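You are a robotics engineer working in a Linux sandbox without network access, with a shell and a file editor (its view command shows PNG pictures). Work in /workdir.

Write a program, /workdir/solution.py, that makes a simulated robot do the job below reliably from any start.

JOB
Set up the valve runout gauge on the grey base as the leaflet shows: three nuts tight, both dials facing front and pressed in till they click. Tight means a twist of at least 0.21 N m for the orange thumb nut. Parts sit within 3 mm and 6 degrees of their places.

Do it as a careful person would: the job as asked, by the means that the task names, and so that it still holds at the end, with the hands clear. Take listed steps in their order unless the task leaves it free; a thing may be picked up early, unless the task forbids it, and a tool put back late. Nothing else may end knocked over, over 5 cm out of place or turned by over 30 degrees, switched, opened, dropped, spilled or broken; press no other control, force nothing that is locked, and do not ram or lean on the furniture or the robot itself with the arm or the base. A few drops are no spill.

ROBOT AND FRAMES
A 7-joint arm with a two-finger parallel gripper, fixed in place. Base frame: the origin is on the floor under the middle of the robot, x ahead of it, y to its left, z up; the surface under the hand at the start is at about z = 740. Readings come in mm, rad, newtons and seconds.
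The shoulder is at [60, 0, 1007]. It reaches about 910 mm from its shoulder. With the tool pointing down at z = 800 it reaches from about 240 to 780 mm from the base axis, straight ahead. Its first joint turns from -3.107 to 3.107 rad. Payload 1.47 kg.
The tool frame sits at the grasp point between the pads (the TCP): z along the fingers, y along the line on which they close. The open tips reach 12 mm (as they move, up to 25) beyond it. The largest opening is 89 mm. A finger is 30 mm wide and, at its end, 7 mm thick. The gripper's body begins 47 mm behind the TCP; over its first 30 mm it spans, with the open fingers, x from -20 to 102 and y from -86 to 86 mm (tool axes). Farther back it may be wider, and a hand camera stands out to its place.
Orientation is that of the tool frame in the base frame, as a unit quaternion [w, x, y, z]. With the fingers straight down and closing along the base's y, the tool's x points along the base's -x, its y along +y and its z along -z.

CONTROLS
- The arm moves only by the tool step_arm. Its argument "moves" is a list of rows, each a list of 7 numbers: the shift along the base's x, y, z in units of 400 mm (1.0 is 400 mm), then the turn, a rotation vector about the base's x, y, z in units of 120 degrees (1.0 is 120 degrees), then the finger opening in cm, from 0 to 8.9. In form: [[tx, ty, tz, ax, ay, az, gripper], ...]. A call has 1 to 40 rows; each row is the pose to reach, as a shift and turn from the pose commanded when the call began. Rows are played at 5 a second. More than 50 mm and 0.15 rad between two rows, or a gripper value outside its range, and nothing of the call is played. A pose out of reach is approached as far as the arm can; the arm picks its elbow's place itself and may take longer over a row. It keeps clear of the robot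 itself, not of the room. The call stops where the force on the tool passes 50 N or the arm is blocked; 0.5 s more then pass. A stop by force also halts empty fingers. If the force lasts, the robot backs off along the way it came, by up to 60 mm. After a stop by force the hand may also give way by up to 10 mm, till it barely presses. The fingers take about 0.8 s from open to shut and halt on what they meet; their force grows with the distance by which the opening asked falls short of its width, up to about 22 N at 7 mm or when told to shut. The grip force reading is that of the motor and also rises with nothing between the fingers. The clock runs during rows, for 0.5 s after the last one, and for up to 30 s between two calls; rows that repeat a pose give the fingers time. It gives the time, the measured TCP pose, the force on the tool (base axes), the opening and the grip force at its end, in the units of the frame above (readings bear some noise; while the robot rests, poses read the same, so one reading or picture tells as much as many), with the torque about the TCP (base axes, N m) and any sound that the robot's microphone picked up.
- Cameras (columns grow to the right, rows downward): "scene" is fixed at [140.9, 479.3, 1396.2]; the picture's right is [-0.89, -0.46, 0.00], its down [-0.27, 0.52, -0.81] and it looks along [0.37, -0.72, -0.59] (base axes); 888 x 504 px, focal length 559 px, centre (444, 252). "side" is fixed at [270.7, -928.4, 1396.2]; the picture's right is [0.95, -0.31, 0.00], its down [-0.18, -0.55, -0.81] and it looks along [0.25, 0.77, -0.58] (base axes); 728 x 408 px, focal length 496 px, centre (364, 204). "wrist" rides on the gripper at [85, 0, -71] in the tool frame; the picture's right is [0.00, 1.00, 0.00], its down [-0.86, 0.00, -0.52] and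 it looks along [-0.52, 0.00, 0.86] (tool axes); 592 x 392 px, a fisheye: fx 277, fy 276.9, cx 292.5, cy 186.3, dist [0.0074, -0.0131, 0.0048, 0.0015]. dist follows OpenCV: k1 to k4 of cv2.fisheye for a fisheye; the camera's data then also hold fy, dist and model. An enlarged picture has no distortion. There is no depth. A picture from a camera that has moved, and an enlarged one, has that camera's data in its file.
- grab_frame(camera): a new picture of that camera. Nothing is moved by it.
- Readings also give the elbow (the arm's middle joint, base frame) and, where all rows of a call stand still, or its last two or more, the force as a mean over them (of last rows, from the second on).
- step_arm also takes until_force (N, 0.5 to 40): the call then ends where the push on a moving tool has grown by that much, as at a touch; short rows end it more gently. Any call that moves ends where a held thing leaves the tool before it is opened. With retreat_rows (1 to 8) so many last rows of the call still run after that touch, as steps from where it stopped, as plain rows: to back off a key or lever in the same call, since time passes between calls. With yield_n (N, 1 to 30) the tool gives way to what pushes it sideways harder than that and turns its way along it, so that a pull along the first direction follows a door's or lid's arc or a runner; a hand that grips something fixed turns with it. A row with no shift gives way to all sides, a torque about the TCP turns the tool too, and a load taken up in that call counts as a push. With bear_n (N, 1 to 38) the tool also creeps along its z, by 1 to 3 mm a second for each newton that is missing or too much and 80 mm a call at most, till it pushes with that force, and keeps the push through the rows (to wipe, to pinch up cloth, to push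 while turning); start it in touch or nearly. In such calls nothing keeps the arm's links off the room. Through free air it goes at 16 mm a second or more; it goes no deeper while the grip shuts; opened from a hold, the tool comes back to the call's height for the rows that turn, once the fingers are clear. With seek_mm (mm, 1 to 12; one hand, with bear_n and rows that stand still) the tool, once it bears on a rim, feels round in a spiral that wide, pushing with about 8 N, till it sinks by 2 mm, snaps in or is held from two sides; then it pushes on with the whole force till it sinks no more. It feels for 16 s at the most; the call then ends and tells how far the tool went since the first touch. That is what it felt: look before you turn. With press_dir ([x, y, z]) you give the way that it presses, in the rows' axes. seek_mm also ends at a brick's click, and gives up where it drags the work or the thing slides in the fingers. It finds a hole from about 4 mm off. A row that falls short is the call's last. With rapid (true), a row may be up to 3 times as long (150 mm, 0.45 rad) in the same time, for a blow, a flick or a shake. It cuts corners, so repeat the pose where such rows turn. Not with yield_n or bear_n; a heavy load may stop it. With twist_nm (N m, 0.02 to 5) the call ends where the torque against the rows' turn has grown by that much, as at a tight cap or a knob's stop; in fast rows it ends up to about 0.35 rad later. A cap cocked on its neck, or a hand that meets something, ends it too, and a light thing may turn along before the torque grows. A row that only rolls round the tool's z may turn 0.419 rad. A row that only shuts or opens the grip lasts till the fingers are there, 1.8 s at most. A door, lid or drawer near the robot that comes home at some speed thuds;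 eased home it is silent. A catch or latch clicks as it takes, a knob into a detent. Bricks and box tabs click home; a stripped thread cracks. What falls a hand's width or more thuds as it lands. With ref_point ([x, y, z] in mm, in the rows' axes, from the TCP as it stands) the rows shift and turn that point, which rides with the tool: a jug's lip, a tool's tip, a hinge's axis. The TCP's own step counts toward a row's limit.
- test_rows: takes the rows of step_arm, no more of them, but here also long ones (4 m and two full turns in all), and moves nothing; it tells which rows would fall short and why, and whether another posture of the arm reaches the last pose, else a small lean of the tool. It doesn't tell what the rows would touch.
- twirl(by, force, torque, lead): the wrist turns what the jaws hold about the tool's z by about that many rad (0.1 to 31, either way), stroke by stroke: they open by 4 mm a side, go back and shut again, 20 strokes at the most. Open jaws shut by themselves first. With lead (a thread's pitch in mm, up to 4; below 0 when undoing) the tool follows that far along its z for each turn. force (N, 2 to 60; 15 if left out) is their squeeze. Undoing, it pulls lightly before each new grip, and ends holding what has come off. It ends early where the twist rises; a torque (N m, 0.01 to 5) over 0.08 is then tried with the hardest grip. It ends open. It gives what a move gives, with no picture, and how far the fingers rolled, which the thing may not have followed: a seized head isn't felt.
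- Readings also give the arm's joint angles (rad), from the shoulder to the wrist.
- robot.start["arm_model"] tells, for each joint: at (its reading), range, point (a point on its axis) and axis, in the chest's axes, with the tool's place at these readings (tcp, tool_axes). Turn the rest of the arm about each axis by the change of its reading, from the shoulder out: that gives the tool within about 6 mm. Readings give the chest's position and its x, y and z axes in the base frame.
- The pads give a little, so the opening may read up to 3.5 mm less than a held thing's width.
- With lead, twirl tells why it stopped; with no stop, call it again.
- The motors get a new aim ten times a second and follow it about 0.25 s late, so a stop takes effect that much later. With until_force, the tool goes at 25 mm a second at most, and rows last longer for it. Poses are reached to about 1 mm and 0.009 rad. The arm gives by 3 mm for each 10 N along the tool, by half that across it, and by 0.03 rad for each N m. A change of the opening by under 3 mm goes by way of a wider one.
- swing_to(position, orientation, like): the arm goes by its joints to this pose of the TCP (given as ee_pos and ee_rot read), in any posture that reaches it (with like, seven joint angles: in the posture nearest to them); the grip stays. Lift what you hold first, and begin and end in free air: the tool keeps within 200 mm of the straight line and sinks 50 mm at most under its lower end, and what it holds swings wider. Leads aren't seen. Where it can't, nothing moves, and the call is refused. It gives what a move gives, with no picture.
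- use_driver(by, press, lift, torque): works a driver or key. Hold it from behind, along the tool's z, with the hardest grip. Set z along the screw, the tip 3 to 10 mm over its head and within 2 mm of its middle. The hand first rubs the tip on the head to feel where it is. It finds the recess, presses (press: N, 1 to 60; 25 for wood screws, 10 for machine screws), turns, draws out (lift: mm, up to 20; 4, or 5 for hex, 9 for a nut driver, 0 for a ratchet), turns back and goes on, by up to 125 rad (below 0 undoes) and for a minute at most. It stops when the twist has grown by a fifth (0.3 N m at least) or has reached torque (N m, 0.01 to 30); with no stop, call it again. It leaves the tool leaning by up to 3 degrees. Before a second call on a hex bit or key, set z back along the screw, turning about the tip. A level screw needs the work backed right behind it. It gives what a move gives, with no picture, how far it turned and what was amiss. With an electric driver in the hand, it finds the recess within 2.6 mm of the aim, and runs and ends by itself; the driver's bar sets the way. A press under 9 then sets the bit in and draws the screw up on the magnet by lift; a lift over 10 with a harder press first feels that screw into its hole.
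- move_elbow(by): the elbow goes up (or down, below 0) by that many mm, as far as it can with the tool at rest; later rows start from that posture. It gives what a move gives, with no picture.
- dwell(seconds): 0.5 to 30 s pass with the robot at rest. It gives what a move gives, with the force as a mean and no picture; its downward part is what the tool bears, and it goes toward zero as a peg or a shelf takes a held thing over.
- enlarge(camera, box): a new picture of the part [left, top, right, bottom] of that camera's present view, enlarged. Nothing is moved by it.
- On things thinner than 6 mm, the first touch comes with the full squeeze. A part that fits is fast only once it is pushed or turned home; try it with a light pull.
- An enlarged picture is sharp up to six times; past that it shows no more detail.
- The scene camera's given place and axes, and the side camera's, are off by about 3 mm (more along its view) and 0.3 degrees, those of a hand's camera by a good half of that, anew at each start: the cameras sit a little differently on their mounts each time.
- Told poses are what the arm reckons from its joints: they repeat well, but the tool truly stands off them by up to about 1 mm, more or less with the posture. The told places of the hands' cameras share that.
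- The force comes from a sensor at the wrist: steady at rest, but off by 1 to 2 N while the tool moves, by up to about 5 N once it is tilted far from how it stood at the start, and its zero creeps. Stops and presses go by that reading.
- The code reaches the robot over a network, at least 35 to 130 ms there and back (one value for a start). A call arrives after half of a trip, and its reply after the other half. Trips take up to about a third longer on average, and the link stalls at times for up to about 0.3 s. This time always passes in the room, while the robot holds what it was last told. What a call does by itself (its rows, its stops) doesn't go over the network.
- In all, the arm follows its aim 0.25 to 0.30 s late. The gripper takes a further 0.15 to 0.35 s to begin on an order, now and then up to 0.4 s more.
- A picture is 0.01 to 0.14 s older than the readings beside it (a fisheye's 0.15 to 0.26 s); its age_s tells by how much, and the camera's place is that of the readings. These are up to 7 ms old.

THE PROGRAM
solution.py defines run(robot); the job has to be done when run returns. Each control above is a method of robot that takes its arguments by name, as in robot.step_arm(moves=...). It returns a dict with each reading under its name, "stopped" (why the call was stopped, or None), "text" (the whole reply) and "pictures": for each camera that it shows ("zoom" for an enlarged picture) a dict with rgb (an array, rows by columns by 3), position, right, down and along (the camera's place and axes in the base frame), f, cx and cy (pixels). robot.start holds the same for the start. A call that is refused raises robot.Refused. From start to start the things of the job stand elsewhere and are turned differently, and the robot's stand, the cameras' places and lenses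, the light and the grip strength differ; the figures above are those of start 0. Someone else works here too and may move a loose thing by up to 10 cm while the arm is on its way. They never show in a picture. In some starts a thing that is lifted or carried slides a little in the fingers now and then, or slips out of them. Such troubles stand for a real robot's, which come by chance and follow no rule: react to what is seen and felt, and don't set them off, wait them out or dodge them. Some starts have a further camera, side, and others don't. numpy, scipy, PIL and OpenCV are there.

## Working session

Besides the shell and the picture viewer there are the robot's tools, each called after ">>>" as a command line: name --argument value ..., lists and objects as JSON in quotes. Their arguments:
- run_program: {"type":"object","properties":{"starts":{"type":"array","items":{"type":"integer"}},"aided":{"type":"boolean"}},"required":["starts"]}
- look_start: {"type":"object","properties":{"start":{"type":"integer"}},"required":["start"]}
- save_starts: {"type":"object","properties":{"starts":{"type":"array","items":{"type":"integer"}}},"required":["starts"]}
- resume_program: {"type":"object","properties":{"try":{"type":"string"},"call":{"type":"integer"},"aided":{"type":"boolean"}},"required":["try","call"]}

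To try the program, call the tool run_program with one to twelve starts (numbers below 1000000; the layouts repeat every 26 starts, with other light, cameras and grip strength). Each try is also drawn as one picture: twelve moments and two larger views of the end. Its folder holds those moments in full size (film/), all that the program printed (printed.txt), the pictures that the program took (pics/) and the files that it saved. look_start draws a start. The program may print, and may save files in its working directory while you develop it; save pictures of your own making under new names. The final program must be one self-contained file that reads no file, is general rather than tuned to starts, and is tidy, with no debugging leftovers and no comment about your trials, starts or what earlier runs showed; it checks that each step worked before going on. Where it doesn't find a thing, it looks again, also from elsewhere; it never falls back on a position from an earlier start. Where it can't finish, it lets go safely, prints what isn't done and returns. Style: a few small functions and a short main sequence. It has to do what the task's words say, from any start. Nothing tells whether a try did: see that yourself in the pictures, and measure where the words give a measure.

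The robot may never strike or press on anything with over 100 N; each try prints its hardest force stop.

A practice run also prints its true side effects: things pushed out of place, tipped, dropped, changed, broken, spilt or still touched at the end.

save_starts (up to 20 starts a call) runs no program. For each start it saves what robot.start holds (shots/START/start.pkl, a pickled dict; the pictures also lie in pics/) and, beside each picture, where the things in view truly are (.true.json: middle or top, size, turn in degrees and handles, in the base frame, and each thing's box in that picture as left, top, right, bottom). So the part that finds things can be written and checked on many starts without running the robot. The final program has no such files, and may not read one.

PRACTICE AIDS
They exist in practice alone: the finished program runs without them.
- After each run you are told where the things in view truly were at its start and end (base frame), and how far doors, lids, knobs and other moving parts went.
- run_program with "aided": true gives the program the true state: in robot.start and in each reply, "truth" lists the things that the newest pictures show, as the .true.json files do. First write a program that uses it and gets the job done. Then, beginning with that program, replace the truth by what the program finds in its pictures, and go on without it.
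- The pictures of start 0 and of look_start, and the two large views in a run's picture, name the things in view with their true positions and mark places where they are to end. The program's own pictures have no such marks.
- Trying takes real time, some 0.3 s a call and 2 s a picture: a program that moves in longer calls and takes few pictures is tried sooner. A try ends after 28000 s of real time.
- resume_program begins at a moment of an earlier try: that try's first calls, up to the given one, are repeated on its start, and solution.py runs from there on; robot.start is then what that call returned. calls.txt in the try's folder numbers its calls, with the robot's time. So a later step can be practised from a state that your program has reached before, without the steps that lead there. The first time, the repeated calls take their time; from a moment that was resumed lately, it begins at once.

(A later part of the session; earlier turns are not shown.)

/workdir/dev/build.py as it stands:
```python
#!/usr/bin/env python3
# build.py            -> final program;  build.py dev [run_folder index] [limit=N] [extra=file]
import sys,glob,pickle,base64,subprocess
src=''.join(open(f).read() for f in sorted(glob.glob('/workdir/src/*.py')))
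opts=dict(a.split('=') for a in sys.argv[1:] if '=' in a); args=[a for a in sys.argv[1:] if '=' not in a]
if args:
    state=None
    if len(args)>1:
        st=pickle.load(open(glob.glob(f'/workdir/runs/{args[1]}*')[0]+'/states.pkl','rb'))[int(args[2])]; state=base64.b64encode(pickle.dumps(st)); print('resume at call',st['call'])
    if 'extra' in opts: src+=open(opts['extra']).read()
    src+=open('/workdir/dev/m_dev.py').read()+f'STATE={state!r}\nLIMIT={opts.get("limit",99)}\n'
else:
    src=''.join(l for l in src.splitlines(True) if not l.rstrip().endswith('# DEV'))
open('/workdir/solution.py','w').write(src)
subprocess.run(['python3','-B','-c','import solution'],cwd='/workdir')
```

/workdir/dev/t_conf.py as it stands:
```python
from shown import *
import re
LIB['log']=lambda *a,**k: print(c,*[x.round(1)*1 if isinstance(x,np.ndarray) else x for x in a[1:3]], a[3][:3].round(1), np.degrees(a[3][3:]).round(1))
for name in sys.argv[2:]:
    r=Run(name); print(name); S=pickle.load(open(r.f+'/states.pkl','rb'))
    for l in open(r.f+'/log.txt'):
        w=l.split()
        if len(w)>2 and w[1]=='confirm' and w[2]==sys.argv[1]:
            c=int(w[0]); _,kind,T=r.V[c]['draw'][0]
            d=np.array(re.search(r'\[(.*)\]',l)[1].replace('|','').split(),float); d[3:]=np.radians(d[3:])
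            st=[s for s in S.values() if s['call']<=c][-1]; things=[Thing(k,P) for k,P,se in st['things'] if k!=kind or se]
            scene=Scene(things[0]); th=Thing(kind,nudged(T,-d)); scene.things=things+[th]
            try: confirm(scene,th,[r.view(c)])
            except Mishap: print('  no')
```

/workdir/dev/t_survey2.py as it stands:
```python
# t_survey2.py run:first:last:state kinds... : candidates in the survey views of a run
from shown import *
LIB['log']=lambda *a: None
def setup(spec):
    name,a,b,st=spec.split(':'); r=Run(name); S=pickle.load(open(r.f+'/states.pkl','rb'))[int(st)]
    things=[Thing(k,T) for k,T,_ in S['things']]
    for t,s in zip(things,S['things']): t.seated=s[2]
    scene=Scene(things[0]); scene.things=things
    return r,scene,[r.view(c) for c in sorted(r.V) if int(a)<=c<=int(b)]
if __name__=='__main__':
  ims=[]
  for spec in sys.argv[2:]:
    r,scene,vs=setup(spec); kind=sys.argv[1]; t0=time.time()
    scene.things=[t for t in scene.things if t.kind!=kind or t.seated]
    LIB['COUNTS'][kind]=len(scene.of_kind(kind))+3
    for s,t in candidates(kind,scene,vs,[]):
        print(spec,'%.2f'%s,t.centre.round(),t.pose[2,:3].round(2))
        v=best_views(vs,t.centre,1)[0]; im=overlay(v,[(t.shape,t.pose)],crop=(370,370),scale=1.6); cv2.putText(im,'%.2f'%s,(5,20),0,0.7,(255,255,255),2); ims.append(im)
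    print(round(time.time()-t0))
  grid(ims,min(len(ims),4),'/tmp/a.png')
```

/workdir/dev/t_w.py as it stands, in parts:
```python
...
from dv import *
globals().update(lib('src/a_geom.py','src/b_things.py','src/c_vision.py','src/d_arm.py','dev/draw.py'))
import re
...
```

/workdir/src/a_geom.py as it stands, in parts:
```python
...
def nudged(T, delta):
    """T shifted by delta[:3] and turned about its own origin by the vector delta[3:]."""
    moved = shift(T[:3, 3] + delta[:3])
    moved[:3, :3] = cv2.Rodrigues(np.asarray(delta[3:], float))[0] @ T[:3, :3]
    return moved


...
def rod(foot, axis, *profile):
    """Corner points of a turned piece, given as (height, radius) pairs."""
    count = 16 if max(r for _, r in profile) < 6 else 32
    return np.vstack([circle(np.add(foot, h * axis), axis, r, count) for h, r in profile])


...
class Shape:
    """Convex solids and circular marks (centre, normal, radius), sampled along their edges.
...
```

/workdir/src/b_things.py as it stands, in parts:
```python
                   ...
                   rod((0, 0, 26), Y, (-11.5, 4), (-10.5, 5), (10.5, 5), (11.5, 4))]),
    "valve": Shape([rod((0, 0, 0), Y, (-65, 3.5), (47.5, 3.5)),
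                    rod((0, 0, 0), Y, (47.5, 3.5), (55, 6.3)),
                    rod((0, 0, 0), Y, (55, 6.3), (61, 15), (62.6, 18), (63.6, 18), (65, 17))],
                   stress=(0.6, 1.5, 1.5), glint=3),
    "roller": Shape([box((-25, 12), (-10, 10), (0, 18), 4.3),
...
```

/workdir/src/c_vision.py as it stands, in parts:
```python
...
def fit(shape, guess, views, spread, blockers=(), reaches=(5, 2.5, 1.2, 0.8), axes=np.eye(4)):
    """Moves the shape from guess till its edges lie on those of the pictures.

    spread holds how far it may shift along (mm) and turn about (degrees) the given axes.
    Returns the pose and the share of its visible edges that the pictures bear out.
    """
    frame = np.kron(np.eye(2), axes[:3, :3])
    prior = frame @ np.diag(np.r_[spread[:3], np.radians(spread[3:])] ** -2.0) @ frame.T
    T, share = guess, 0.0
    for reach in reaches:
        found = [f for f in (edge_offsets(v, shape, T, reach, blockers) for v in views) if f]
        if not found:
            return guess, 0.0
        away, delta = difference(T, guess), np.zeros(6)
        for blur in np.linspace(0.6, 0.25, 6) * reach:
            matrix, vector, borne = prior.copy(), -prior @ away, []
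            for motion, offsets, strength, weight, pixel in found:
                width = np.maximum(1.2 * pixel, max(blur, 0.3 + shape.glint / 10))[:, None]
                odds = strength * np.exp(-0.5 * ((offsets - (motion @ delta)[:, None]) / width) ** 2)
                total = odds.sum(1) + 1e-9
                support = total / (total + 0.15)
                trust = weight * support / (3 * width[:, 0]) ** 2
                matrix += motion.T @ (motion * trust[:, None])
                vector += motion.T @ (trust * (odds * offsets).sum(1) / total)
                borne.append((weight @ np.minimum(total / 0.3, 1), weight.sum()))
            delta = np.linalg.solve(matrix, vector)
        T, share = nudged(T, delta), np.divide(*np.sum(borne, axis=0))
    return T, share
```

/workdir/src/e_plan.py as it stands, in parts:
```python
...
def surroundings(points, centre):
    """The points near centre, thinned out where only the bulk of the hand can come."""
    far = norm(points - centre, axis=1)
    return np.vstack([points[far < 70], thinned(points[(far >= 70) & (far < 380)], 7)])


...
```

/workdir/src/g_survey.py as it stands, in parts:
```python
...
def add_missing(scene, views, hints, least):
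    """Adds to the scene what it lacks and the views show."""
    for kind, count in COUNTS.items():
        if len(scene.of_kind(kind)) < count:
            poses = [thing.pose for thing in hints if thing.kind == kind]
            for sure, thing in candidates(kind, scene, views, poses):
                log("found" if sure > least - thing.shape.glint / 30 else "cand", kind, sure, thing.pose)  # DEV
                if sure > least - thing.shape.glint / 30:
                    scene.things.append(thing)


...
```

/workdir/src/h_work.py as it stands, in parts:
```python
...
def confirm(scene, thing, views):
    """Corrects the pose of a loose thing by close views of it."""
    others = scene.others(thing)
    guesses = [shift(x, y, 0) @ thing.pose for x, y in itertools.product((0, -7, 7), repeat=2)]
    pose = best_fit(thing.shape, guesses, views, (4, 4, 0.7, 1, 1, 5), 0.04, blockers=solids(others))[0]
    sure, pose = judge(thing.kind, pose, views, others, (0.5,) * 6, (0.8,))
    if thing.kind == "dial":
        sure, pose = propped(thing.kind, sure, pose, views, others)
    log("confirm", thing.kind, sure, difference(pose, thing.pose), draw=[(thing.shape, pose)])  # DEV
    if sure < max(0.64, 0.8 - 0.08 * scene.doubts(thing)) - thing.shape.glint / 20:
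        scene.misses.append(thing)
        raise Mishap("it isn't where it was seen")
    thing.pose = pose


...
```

View /tmp/a.png

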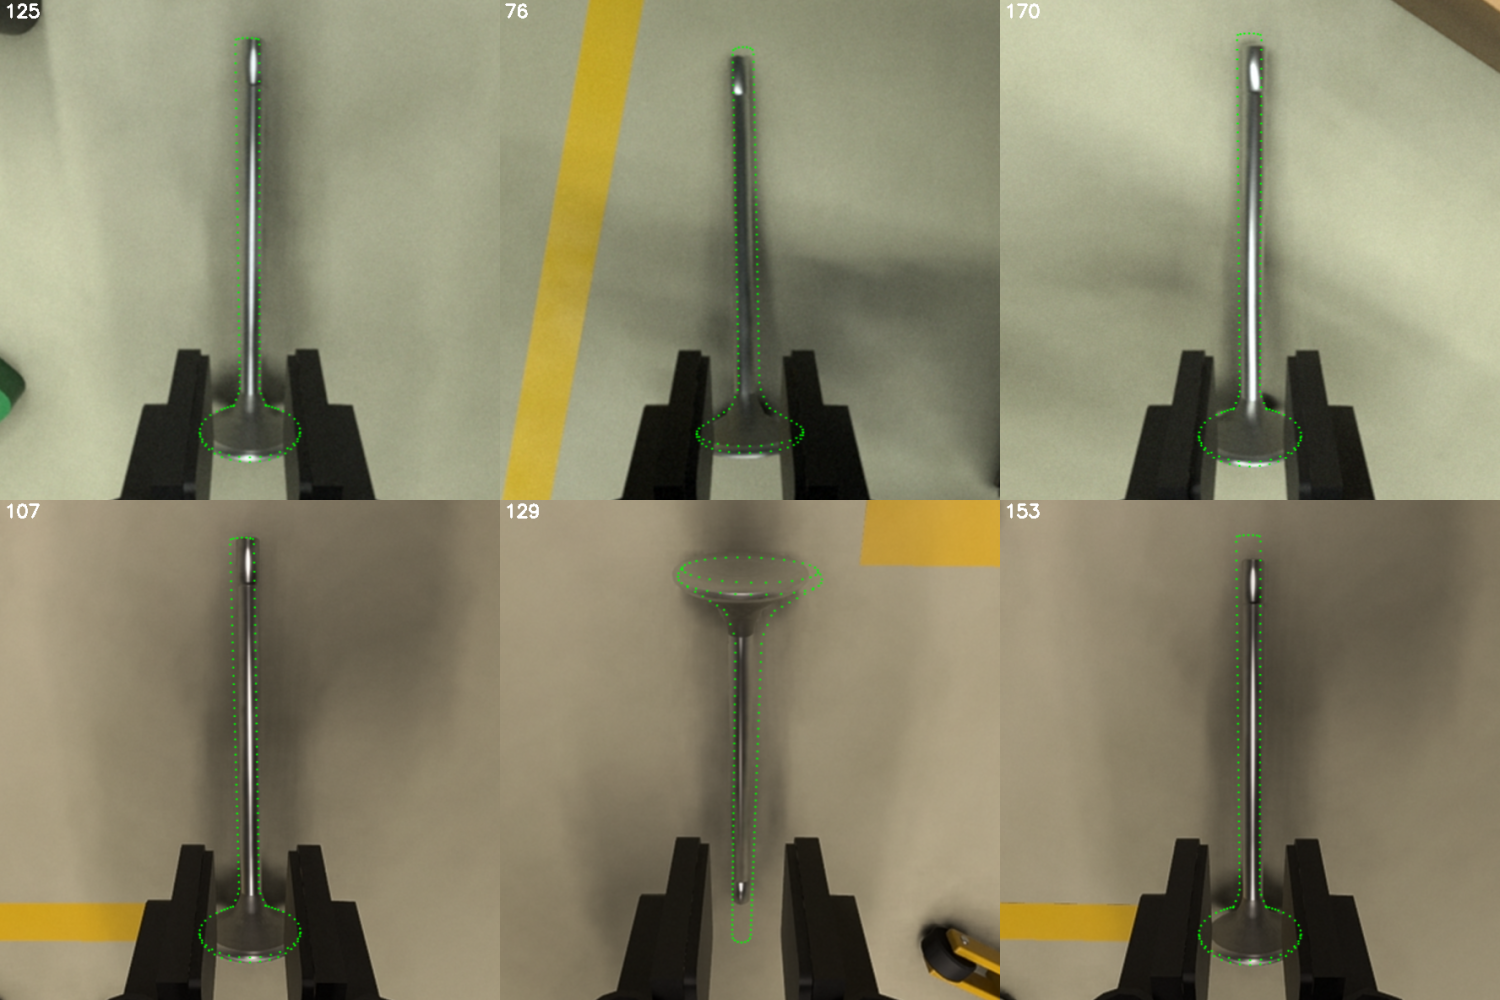

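```bash
cd /workdir; python3 - <<'E'
p='src/b_things.py'; s=open(p).read()
s=s.replace("Shape([rod((0, 0, 0), Y, (-65, 3.5), (47.5, 3.5)),","Shape([rod((0, 0, 0), Y, (-65, 3.5), (-60, 3.5)), rod((0, 0, 0), Y, (-60, 3.5), (47.5, 3.5)),")
s=s.replace("stress=(0.6, 1.5, 1.5)","stress=(4, 0.6, 1.5, 1)")
open(p,'w').write(s)
E
cd dev; python3 t_conf.py valve 015_start0 015_start4 015_start12 015_start7; python3 t_survey2.py valve 015_start4:10:28:1 015_start12:10:28:1 015_start0:10:28:1 015_start7:12:30:1; cd ..; python3 dev/build.py dev
```

```text
015_start0
106 valve 0.8525724398066868 [0.3 0.8 0.1] [ 0.5 -0.1  0.3]
138 valve 0.8250907326716833 [ 0.7  1.  -0.5] [-0.3  0.   0.2]
165 valve 0.7736484247168252 [  0.1 -13.1  -0.3] [-0.4  0.   0.7]
167 valve 0.7923790272450381 [ 0.3 -2.   0.1] [0.2 0.  0.2]
181 valve 0.9151919764557296 [ 0.3  6.1 -0.5] [-0.1 -0.  -0.1]
185 valve 0.9109460514739187 [-0.1  0.3 -0.4] [-0.1  0.  -0. ]
015_start4
76 valve 0.7694220402624464 [ 0.3 -0.  -0.2] [ 0.  -0.   0.8]
125 valve 0.7059733072270749 [ 0.6  0.3 -0.3] [-0.2 -0.   0.9]
170 valve 0.792142892019917 [-0.5  1.  -0.7] [ 0.3 -0.5  0.5]
015_start12
75 valve 0.8758303214981031 [ 0.4 -0.7  0.1] [ 0.4 -0.2  0.4]
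107 valve 0.7253283855448904 [ 0.3  0.3 -0.1] [-0.   0.   0.9]
129 valve 0.5247525922280117 [-0.6  5.9  0.1] [ 0.7  0.  -0.9]
  no
151 valve 0.6209544316768782 [ 0.3  3.  -0. ] [-0.1 -0.  -0. ]
  no
153 valve 0.5185957762601126 [-0.3  1.2  0. ] [0.  0.  0.3]
  no
015_start7
115 valve 0.8273952949227882 [-0.3  0.3  0.1] [0.5 0.1 0.1]
015_start4:10:28:1 0.82 [851. 175. 751.] [-0.    0.11  0.99]
015_start4:10:28:1 0.59 [864. 177. 751.] [0.   0.11 0.99]
015_start4:10:28:1 0.54 [673.  -2. 765.] [-0.  0.  1.]
23
015_start12:10:28:1 0.89 [654. 225. 765.] [-0. -0.  1.]
015_start12:10:28:1 0.54 [600.  26. 765.] [ 0. -0.  1.]
015_start12:10:28:1 0.45 [ 675. -116.  765.] [-0. -0.  1.]
22
015_start0:10:28:1 0.90 [734.  -9. 765.] [0. 0. 1.]
015_start0:10:28:1 0.54 [ 751. -799.  751.] [0.   0.11 0.99]
015_start0:10:28:1 0.54 [ 676. -101.  765.] [-0.  0.  1.]
20
015_start7:12:30:1 0.87 [723.  92. 761.] [0.01 0.11 0.99]
015_start7:12:30:1 0.65 [717. 114. 776.] [-0.   -0.22  0.97]
015_start7:12:30:1 0.55 [ 584. -273.  765.] [-0. -0.  1.]
18
```

```bash
cd /workdir; python3 - <<'E'
p='src/c_vision.py'; s=open(p).read()
s=s.replace('''        T, share = nudged(T, delta), np.divide(*np.sum(borne, axis=0))
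    return T, share
''','''        T, share = nudged(T, delta), np.divide(*np.sum(borne, axis=0))
    return T, share * (1 + shape.glint / 18)
''')
s=s.replace('''    Returns the pose and the share of its visible edges that the pictures bear out.
''','''    Returns the pose and the share of its visible edges that the pictures bear out, with an
    allowance for a shiny thing, whose outline mirrors its surroundings.
''')
open(p,'w').write(s)
p='src/g_survey.py'; s=open(p).read()
s=s.replace(' - thing.shape.glint / 30','')
open(p,'w').write(s)
p='src/h_work.py'; s=open(p).read()
s=s.replace(' - thing.shape.glint / 20','')
open(p,'w').write(s)
E
python3 dev/build.py dev
```

```text
(no output)
```

>>> run_program --starts '[1,2,3,4]' --aided true

```text
start 1: the program ran to its end; ended at 1383 s after 405 calls; force stops 0; side effects: none; picture: runs/016_start1/film.png
truly, at the start (base frame, mm): blue vee block middle [565.0, 183.0, 755.0], turned 47.0 degrees; blue vee block middle [422.0, -60.0, 755.0], turned -80.0 degrees; red end stop middle [484.0, 155.0, 759.0], turned 66.0 degrees; master valve middle [653.0, 123.0, 765.0], turned -107.0 degrees; yellow roller arm middle [805.0, 208.0, 751.0], turned -152.0 degrees; tall black spacer middle [582.0, -380.0, 773.0], turned 173.0 degrees; green dial arm middle [509.0, 66.0, 747.0], turned 155.0 degrees; short brass spacer middle [540.0, -432.0, 766.0], turned -33.0 degrees; green dial arm middle [473.0, -189.0, 747.0], turned 66.0 degrees; dial indicator middle [767.0, -408.0, 749.0], turned 143.0 degrees; dial indicator middle [559.0, -44.0, 749.0], turned -179.0 degrees; orange thumb nut middle [555.0, -151.0, 748.0], turned -129.0 degrees; orange thumb nut middle [559.0, -227.0, 748.0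], turned 59.0 degrees; orange thumb nut middle [667.0, -267.0, 748.0], turned 79.0 degrees; dial holder middle [498.0, -325.0, 763.0], turned -90.0 degrees; red plug gauge middle [548.0, -484.0, 784.0], turned 90.0 degrees
truly, at the end (base frame, mm): blue vee block middle [678.0, -156.0, 771.0], turned -90.0 degrees; blue vee block middle [678.0, -76.0, 771.0], turned -90.0 degrees; red end stop middle [678.0, -191.0, 775.0], turned -90.0 degrees; master valve middle [678.0, -114.0, 782.0], turned -90.0 degrees; yellow roller arm middle [648.0, -99.0, 797.0], turned -90.0 degrees; tall black spacer middle [726.0, -49.0, 789.0], turned 143.0 degrees; green dial arm middle [712.0, -130.0, 815.0], turned -90.0 degrees; short brass spacer middle [726.0, -130.0, 782.0], turned 28.0 degrees; green dial arm middle [711.0, -48.0, 829.0], turned -91.0 degrees; dial indicator middle [678.0, -48.0, 845.0], turned -90.0 degrees; dial indicator middle [679.0, -130.0, 831.0], turned -91.0 degrees; orange thumb nut middle [726.0, -49.0, 844.0], turned 15.0 degrees; orange thumb nut middle [632.0, -99.0, 812.0], turned 89.0 degrees; orange thumb nut middle [726.0, -130.0, 830.0], turned 84.0 degrees; valve rest middle [654.0, 125.0, 753.0], turned -107.0 degrees; leaflet middle [891.0, -131.0, 873.0], turned -91.0 degrees

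start 2: the program ran to its end; ended at 901 s after 349 calls; force stops 0; side effects: none; picture: runs/016_start2/film.png
truly, at the start (base frame, mm): blue vee block middle [420.0, -168.0, 755.0], turned 57.0 degrees; blue vee block middle [529.0, -48.0, 755.0], turned -33.0 degrees; red end stop middle [552.0, 205.0, 759.0], turned -89.0 degrees; master valve middle [631.0, 151.0, 765.0], turned -101.0 degrees; yellow roller arm middle [666.0, 266.0, 751.0], turned 93.0 degrees; tall black spacer middle [804.0, -289.0, 773.0], turned 40.0 degrees; green dial arm middle [560.0, 65.0, 747.0], turned -17.0 degrees; short brass spacer middle [543.0, -110.0, 766.0], turned -141.0 degrees; green dial arm middle [706.0, 166.0, 747.0], turned 19.0 degrees; dial indicator middle [506.0, 73.0, 749.0], turned 108.0 degrees; dial indicator middle [618.0, -407.0, 749.0], turned 148.0 degrees; orange thumb nut middle [715.0, -187.0, 748.0], turned -10.0 degrees; orange thumb nut middle [577.0, -264.0, 748.0], turned 163.0 degrees; orange thumb nut middle [662.0, -310.0, 748.0], turned -174.0 degrees; dial holder middle [498.0, -275.0, 763.0], turned -90.0 degrees
truly, at the end (base frame, mm): blue vee block middle [420.0, -168.0, 755.0], turned 57.0 degrees; blue vee block middle [529.0, -48.0, 755.0], turned -33.0 degrees; red end stop middle [637.0, -142.0, 767.0], turned -54.0 degrees; master valve middle [631.0, 151.0, 765.0], turned -101.0 degrees; yellow roller arm middle [666.0, 266.0, 751.0], turned 93.0 degrees; tall black spacer middle [804.0, -289.0, 773.0], turned 40.0 degrees; green dial arm middle [560.0, 65.0, 747.0], turned -17.0 degrees; short brass spacer middle [543.0, -110.0, 766.0], turned -141.0 degrees; green dial arm middle [706.0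, 166.0, 747.0], turned 19.0 degrees; dial indicator middle [506.0, 73.0, 749.0], turned 108.0 degrees; dial indicator middle [618.0, -407.0, 749.0], turned 148.0 degrees; orange thumb nut middle [715.0, -187.0, 748.0], turned -10.0 degrees; orange thumb nut middle [577.0, -264.0, 748.0], turned 163.0 degrees; orange thumb nut middle [662.0, -310.0, 748.0], turned -174.0 degrees; leaflet middle [885.0, -40.0, 873.0], turned -92.0 degrees; red plug gauge middle [559.0, -425.0, 784.0], turned 89.0 degrees
Not fitted: stop, vee, vee, valve, roller, nut, black, brass, arm, arm, nut, nut, dial, dial (it isn't on the bench).

start 3: the program ran to its end; ended at 1319 s after 363 calls; force stops 0; side effects: none; picture: runs/016_start3/film.png
truly, at the start (base frame, mm): blue vee block middle [480.0, 4.0, 755.0], turned 73.0 degrees; blue vee block middle [562.0, -23.0, 755.0], turned -40.0 degrees; red end stop middle [492.0, 80.0, 759.0], turned -124.0 degrees; master valve middle [699.0, 245.0, 751.0], turned 118.0 degrees; yellow roller arm middle [342.0, 106.0, 751.0], turned 174.0 degrees; tall black spacer middle [547.0, -318.0, 773.0], turned -74.0 degrees; green dial arm middle [520.0, -260.0, 747.0], turned -80.0 degrees; short brass spacer middle [561.0, -373.0, 766.0], turned -124.0 degrees; green dial arm middle [416.0, -86.0, 747.0], turned 71.0 degrees; dial indicator middle [430.0, -250.0, 749.0], turned 50.0 degrees; dial indicator middle [563.0, -117.0, 749.0], turned 38.0 degrees; orange thumb nut middle [738.0, -251.0, 748.0], turned 119.0 degrees; orange thumb nut middle [628.0, -370.0, 748.0], turned -86.0 degrees; orange thumb nut middle [729.0, -387.0, 748.0], turned 96.0 degrees; green stem seal middle [473.0, 285.0, 746.0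], turned 90.0 degrees; spring retainer middle [528.0, 282.0, 745.0], turned 90.0 degrees
truly, at the end (base frame, mm): blue vee block middle [678.0, -76.0, 771.0], turned 90.0 degrees; blue vee block middle [678.0, -156.0, 771.0], turned 90.0 degrees; red end stop middle [678.0, -191.0, 775.0], turned 90.0 degrees; master valve middle [678.0, -114.0, 782.0], turned -90.0 degrees; yellow roller arm middle [648.0, -99.0, 797.0], turned -90.0 degrees; tall black spacer middle [726.0, -49.0, 789.0], turned 77.0 degrees; green dial arm middle [712.0, -130.0, 815.0], turned -90.0 degrees; short brass spacer middle [726.0, -129.0, 782.0], turned 147.0 degrees; green dial arm middle [712.0, -49.0, 829.0], turned -90.0 degrees; dial indicator middle [679.0, -49.0, 845.0], turned -90.0 degrees; dial indicator middle [679.0, -129.0, 831.0], turned -90.0 degrees; orange thumb nut middle [632.0, -99.0, 812.0], turned -169.0 degrees; orange thumb nut middle [726.0, -130.0, 830.0], turned -70.0 degrees; orange thumb nut middle [726.0, -49.0, 844.0], turned 102.0 degrees; valve rest middle [703.0, 90.0, 753.0], turned -90.0 degrees; leaflet middle [880.0, -178.0, 873.0], turned -89.0 degrees

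start 4: the program ran to its end; ended at 1165 s after 319 calls; force stops 0; side effects: none; picture: runs/016_start4/film.png
truly, at the start (base frame, mm): blue vee block middle [506.0, 23.0, 755.0], turned -106.0 degrees; blue vee block middle [367.0, 34.0, 755.0], turned 72.0 degrees; red end stop middle [452.0, -55.0, 759.0], turned 93.0 degrees; master valve middle [851.0, 175.0, 751.0], turned 14.0 degrees; yellow roller arm middle [603.0, 119.0, 751.0], turned 10.0 degrees; tall black spacer middle [451.0, 18.0, 773.0], turned -60.0 degrees; green dial arm middle [524.0, -185.0, 747.0], turned -89.0 degrees; short brass spacer middle [611.0, 28.0, 766.0], turned -38.0 degrees; green dial arm middle [508.0, 169.0, 747.0], turned -51.0 degrees; dial indicator middle [539.0, -84.0, 749.0], turned 53.0 degrees; dial indicator middle [419.0, -143.0, 749.0], turned -146.0 degrees; orange thumb nut middle [722.0, -253.0, 748.0], turned -66.0 degrees; orange thumb nut middle [655.0, -321.0, 748.0], turned -24.0 degrees; orange thumb nut middle [728.0, -354.0, 748.0], turned 90.0 degrees; dial holder middle [498.0, -325.0, 763.0], turned -90.0 degrees
truly, at the end (base frame, mm): blue vee block middle [678.0, -76.0, 771.0], turned -90.0 degrees; blue vee block middle [678.0, -156.0, 771.0], turned -90.0 degrees; red end stop middle [678.0, -191.0, 775.0], turned 90.0 degrees; master valve middle [678.0, -114.0, 782.0], turned -90.0 degrees; yellow roller arm middle [648.0, -99.0, 797.0], turned -90.0 degrees; tall black spacer middle [726.0, -49.0, 789.0], turned -180.0 degrees; green dial arm middle [712.0, -49.0, 829.0], turned -91.0 degrees; short brass spacer middle [726.0, -130.0, 782.0], turned -159.0 degrees; green dial arm middle [711.0,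 -130.0, 815.0], turned -90.0 degrees; dial indicator middle [679.0, -48.0, 845.0], turned -90.0 degrees; dial indicator middle [678.0, -130.0, 831.0], turned -90.0 degrees; orange thumb nut middle [726.0, -130.0, 830.0], turned 83.0 degrees; orange thumb nut middle [632.0, -99.0, 812.0], turned 159.0 degrees; orange thumb nut middle [726.0, -49.0, 844.0], turned 99.0 degrees; valve rest middle [703.0, 90.0, 753.0], turned -90.0 degrees; leaflet middle [875.0, -150.0, 873.0], turned -91.0 degrees
```

```bash
cd /workdir; python3 dev/brief.py 016
```

```text
## 016_start1

9 #0 stop t27: 26 found rest 0.76 <[651.5 129.4 743.7]; 37 low 8.6 |1 vee
56 #2 vee t157: 68 low 9.4
72 #3 valve t186: 85 low 2.1; 87 pushed [-0.20 -4.20 -0.10 | 0.00 0.00 0.08] [ 0.3  0.9 -0.7] |4 roller |5 nut
130 #6 black t444: 141 low 38.7
145 #7 brass t479: 147 confirm brass 0.66 [-0.3 0.7 -0.3|-0 -0 0]; 147 MISHAP it isn't where it was seen
147 #8 brass t486: 168 confirm brass 0.77 [-0.1 0.8 -0.4|-0 -0 0]; 175 MISHAP it has slid too far in the fingers
175 #9 brass t556: 210 MISHAP it has slid too far in the fingers
210 #10 brass t643: 245 MISHAP it has slid too far in the fingers |11 brass
283 #12 arm t835: 295 low 12.7
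299 #13 arm t865: 313 inspect 0.99 [0.5 -0.1 1.5|-1 -2 -0] |14 nut |15 nut |16 dial
374 #17 dial t1318: 378 gap 40.30/42; 389 inspect 0.96 [-0.1 0.1 1.8|-0 -1 -1] |18 dial
405 end real 2705 t1383
## 016_start2

11 #0 stop t32: 36 gap 0.00 q [ 0.1  0.5  0.4  2.  -0.2  0.8  2.1] stopped in row 9: the held thing left the tool; 36 MISHAP it slipped out of the fingers
36 #1 stop t120: 64 gap 0.00 q [-0.3  0.7  0.1  1.5 -0.   1.   1.4] stopped in row 16: the held thing left the tool; 64 MISHAP it slipped out of the fingers
64 #2 stop t193: 82 cand stop 0.31 <[493.2 447.4 740. ] [-0.  -0.   2.4]>; 98 cand stop 0.29 <[494.3 447.8 740. ] [-0.   0.   4.4]>; 98 MISHAP it isn't on the bench
98 #3 stop t269: 117 cand stop 0.31 <[493.4 447.7 740. ] [-0.  -0.   2.4]>; 134 cand stop 0.29 <[494.2 447.6 740. ] [-0.  -0.   3.8]>; 134 MISHAP it isn't on the bench
134 #4 stop t356: 153 cand stop 0.32 <[493.4 447.8 740. ] [-0.  -0.   2.6]>; 170 cand stop 0.31 <[493.7 506.5 739.7] [ -2.4  -7.9 169.2]>; 170 MISHAP it isn't on the bench
170 #5 stop t440: 189 cand stop 0.31 <[493.4 447.3 740. ] [-0.  -0.   0.8]>; 205 cand stop 0.30 <[494.3 447.7 740. ] [-0. -0.  3.]>; 205 MISHAP it isn't on the bench
205 #6 stop t546: 224 cand stop 0.31 <[493.2 447.7 740. ] [-0.  -0.   2.4]>; 240 cand stop 0.29 <[494.  447.6 740. ] [-0.  -0.   3.8]>; 240 MISHAP it isn't on the bench
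240 #7 stop t645: 259 cand stop 0.32 <[493.4 447.8 740. ] [-0.  -0.   2.6]>; 276 cand stop 0.29 <[493.3 507.8 738.7] [ 5.7  0.  -5.9]>; 276 MISHAP it isn't on the bench
276 #8 stop t729: 295 cand stop 0.31 <[493.3 447.6 740. ] [-0.  -0.   2.6]>; 312 cand stop 0.29 <[494.2 447.6 740. ] [-0.  -0.   4.4]>; 312 MISHAP it isn't on the bench
312 #9 stop t812: 331 cand stop 0.31 <[493.3 447.8 740. ] [-0.  -0.   2.3]>; 348 cand stop 0.31 <[493.4 507.7 738.7] [ 5.6 -0.3 -6.2]>; 348 MISHAP it isn't on the bench
349 end real 1632 t901
## 016_start3

11 #0 stop t31: 40 low 7.8
44 #1 vee t128: 56 low 8.0
60 #2 vee t167: 71 low 8.8
75 #3 valve t193: 89 pushed [-0.60 -3.30 0.20 | -0.00 -0.00 0.00] [ 0.2  0.9 -0.6] |4 roller
109 #5 nut t264: 113 gap 0.00/28; 115 MISHAP the grip failed |6 nut |7 nut
171 #8 black t563: 182 low 85.6
186 #9 brass t596: 195 MISHAP it has slid too far in the fingers
195 #10 brass t620: 228 low 25.2 |11 arm |12 arm |13 nut
274 #14 nut t827: 285 low -2.0 |15 nut |16 nut |17 dial |18 dial
363 end real 2538 t1319
## 016_start4
 |0 stop
42 #1 vee t125: 54 low 9.3; 55 low 9.1; 56 sought [-0.47 1.59 -0.79 | -0.26 0.06 -0.57] [0.3 1.1 0.8]
60 #2 vee t163: 72 low 9.6; 73 low 8.7
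77 #3 valve t191: 91 pushed [0.20 -5.20 1.40 | -0.08 -0.08 0.02] [-0.6 -0.3 -0.9]; 97 inspect 0.97 [0.3 -0.4 1.6|-0 0 -0]
97 #4 roller t234: 109 low 2.0 |5 nut
135 #6 black t457: 146 low -2.0
149 #7 brass t494: 158 MISHAP it has slid too far in the fingers
158 #8 brass t514: 193 low 38.9 |9 arm
212 #10 arm t637: 223 low 22.9; 224 low 13.4 |11 nut |12 nut |13 nut |14 dial |15 dial
319 end real 2254 t1164
```

```bash
cd /workdir && ls && wc -l src/*.py
```

```text
dev
pics
runs
shots
solution.py
src
start0
  170 src/a_geom.py
  119 src/b_things.py
  139 src/c_vision.py
  168 src/c_wsearch.py
  124 src/d_arm.py
  218 src/e_plan.py
  134 src/f_hand.py
  113 src/g_survey.py
  246 src/h_work.py
   22 src/z_main.py
 1453 total
```

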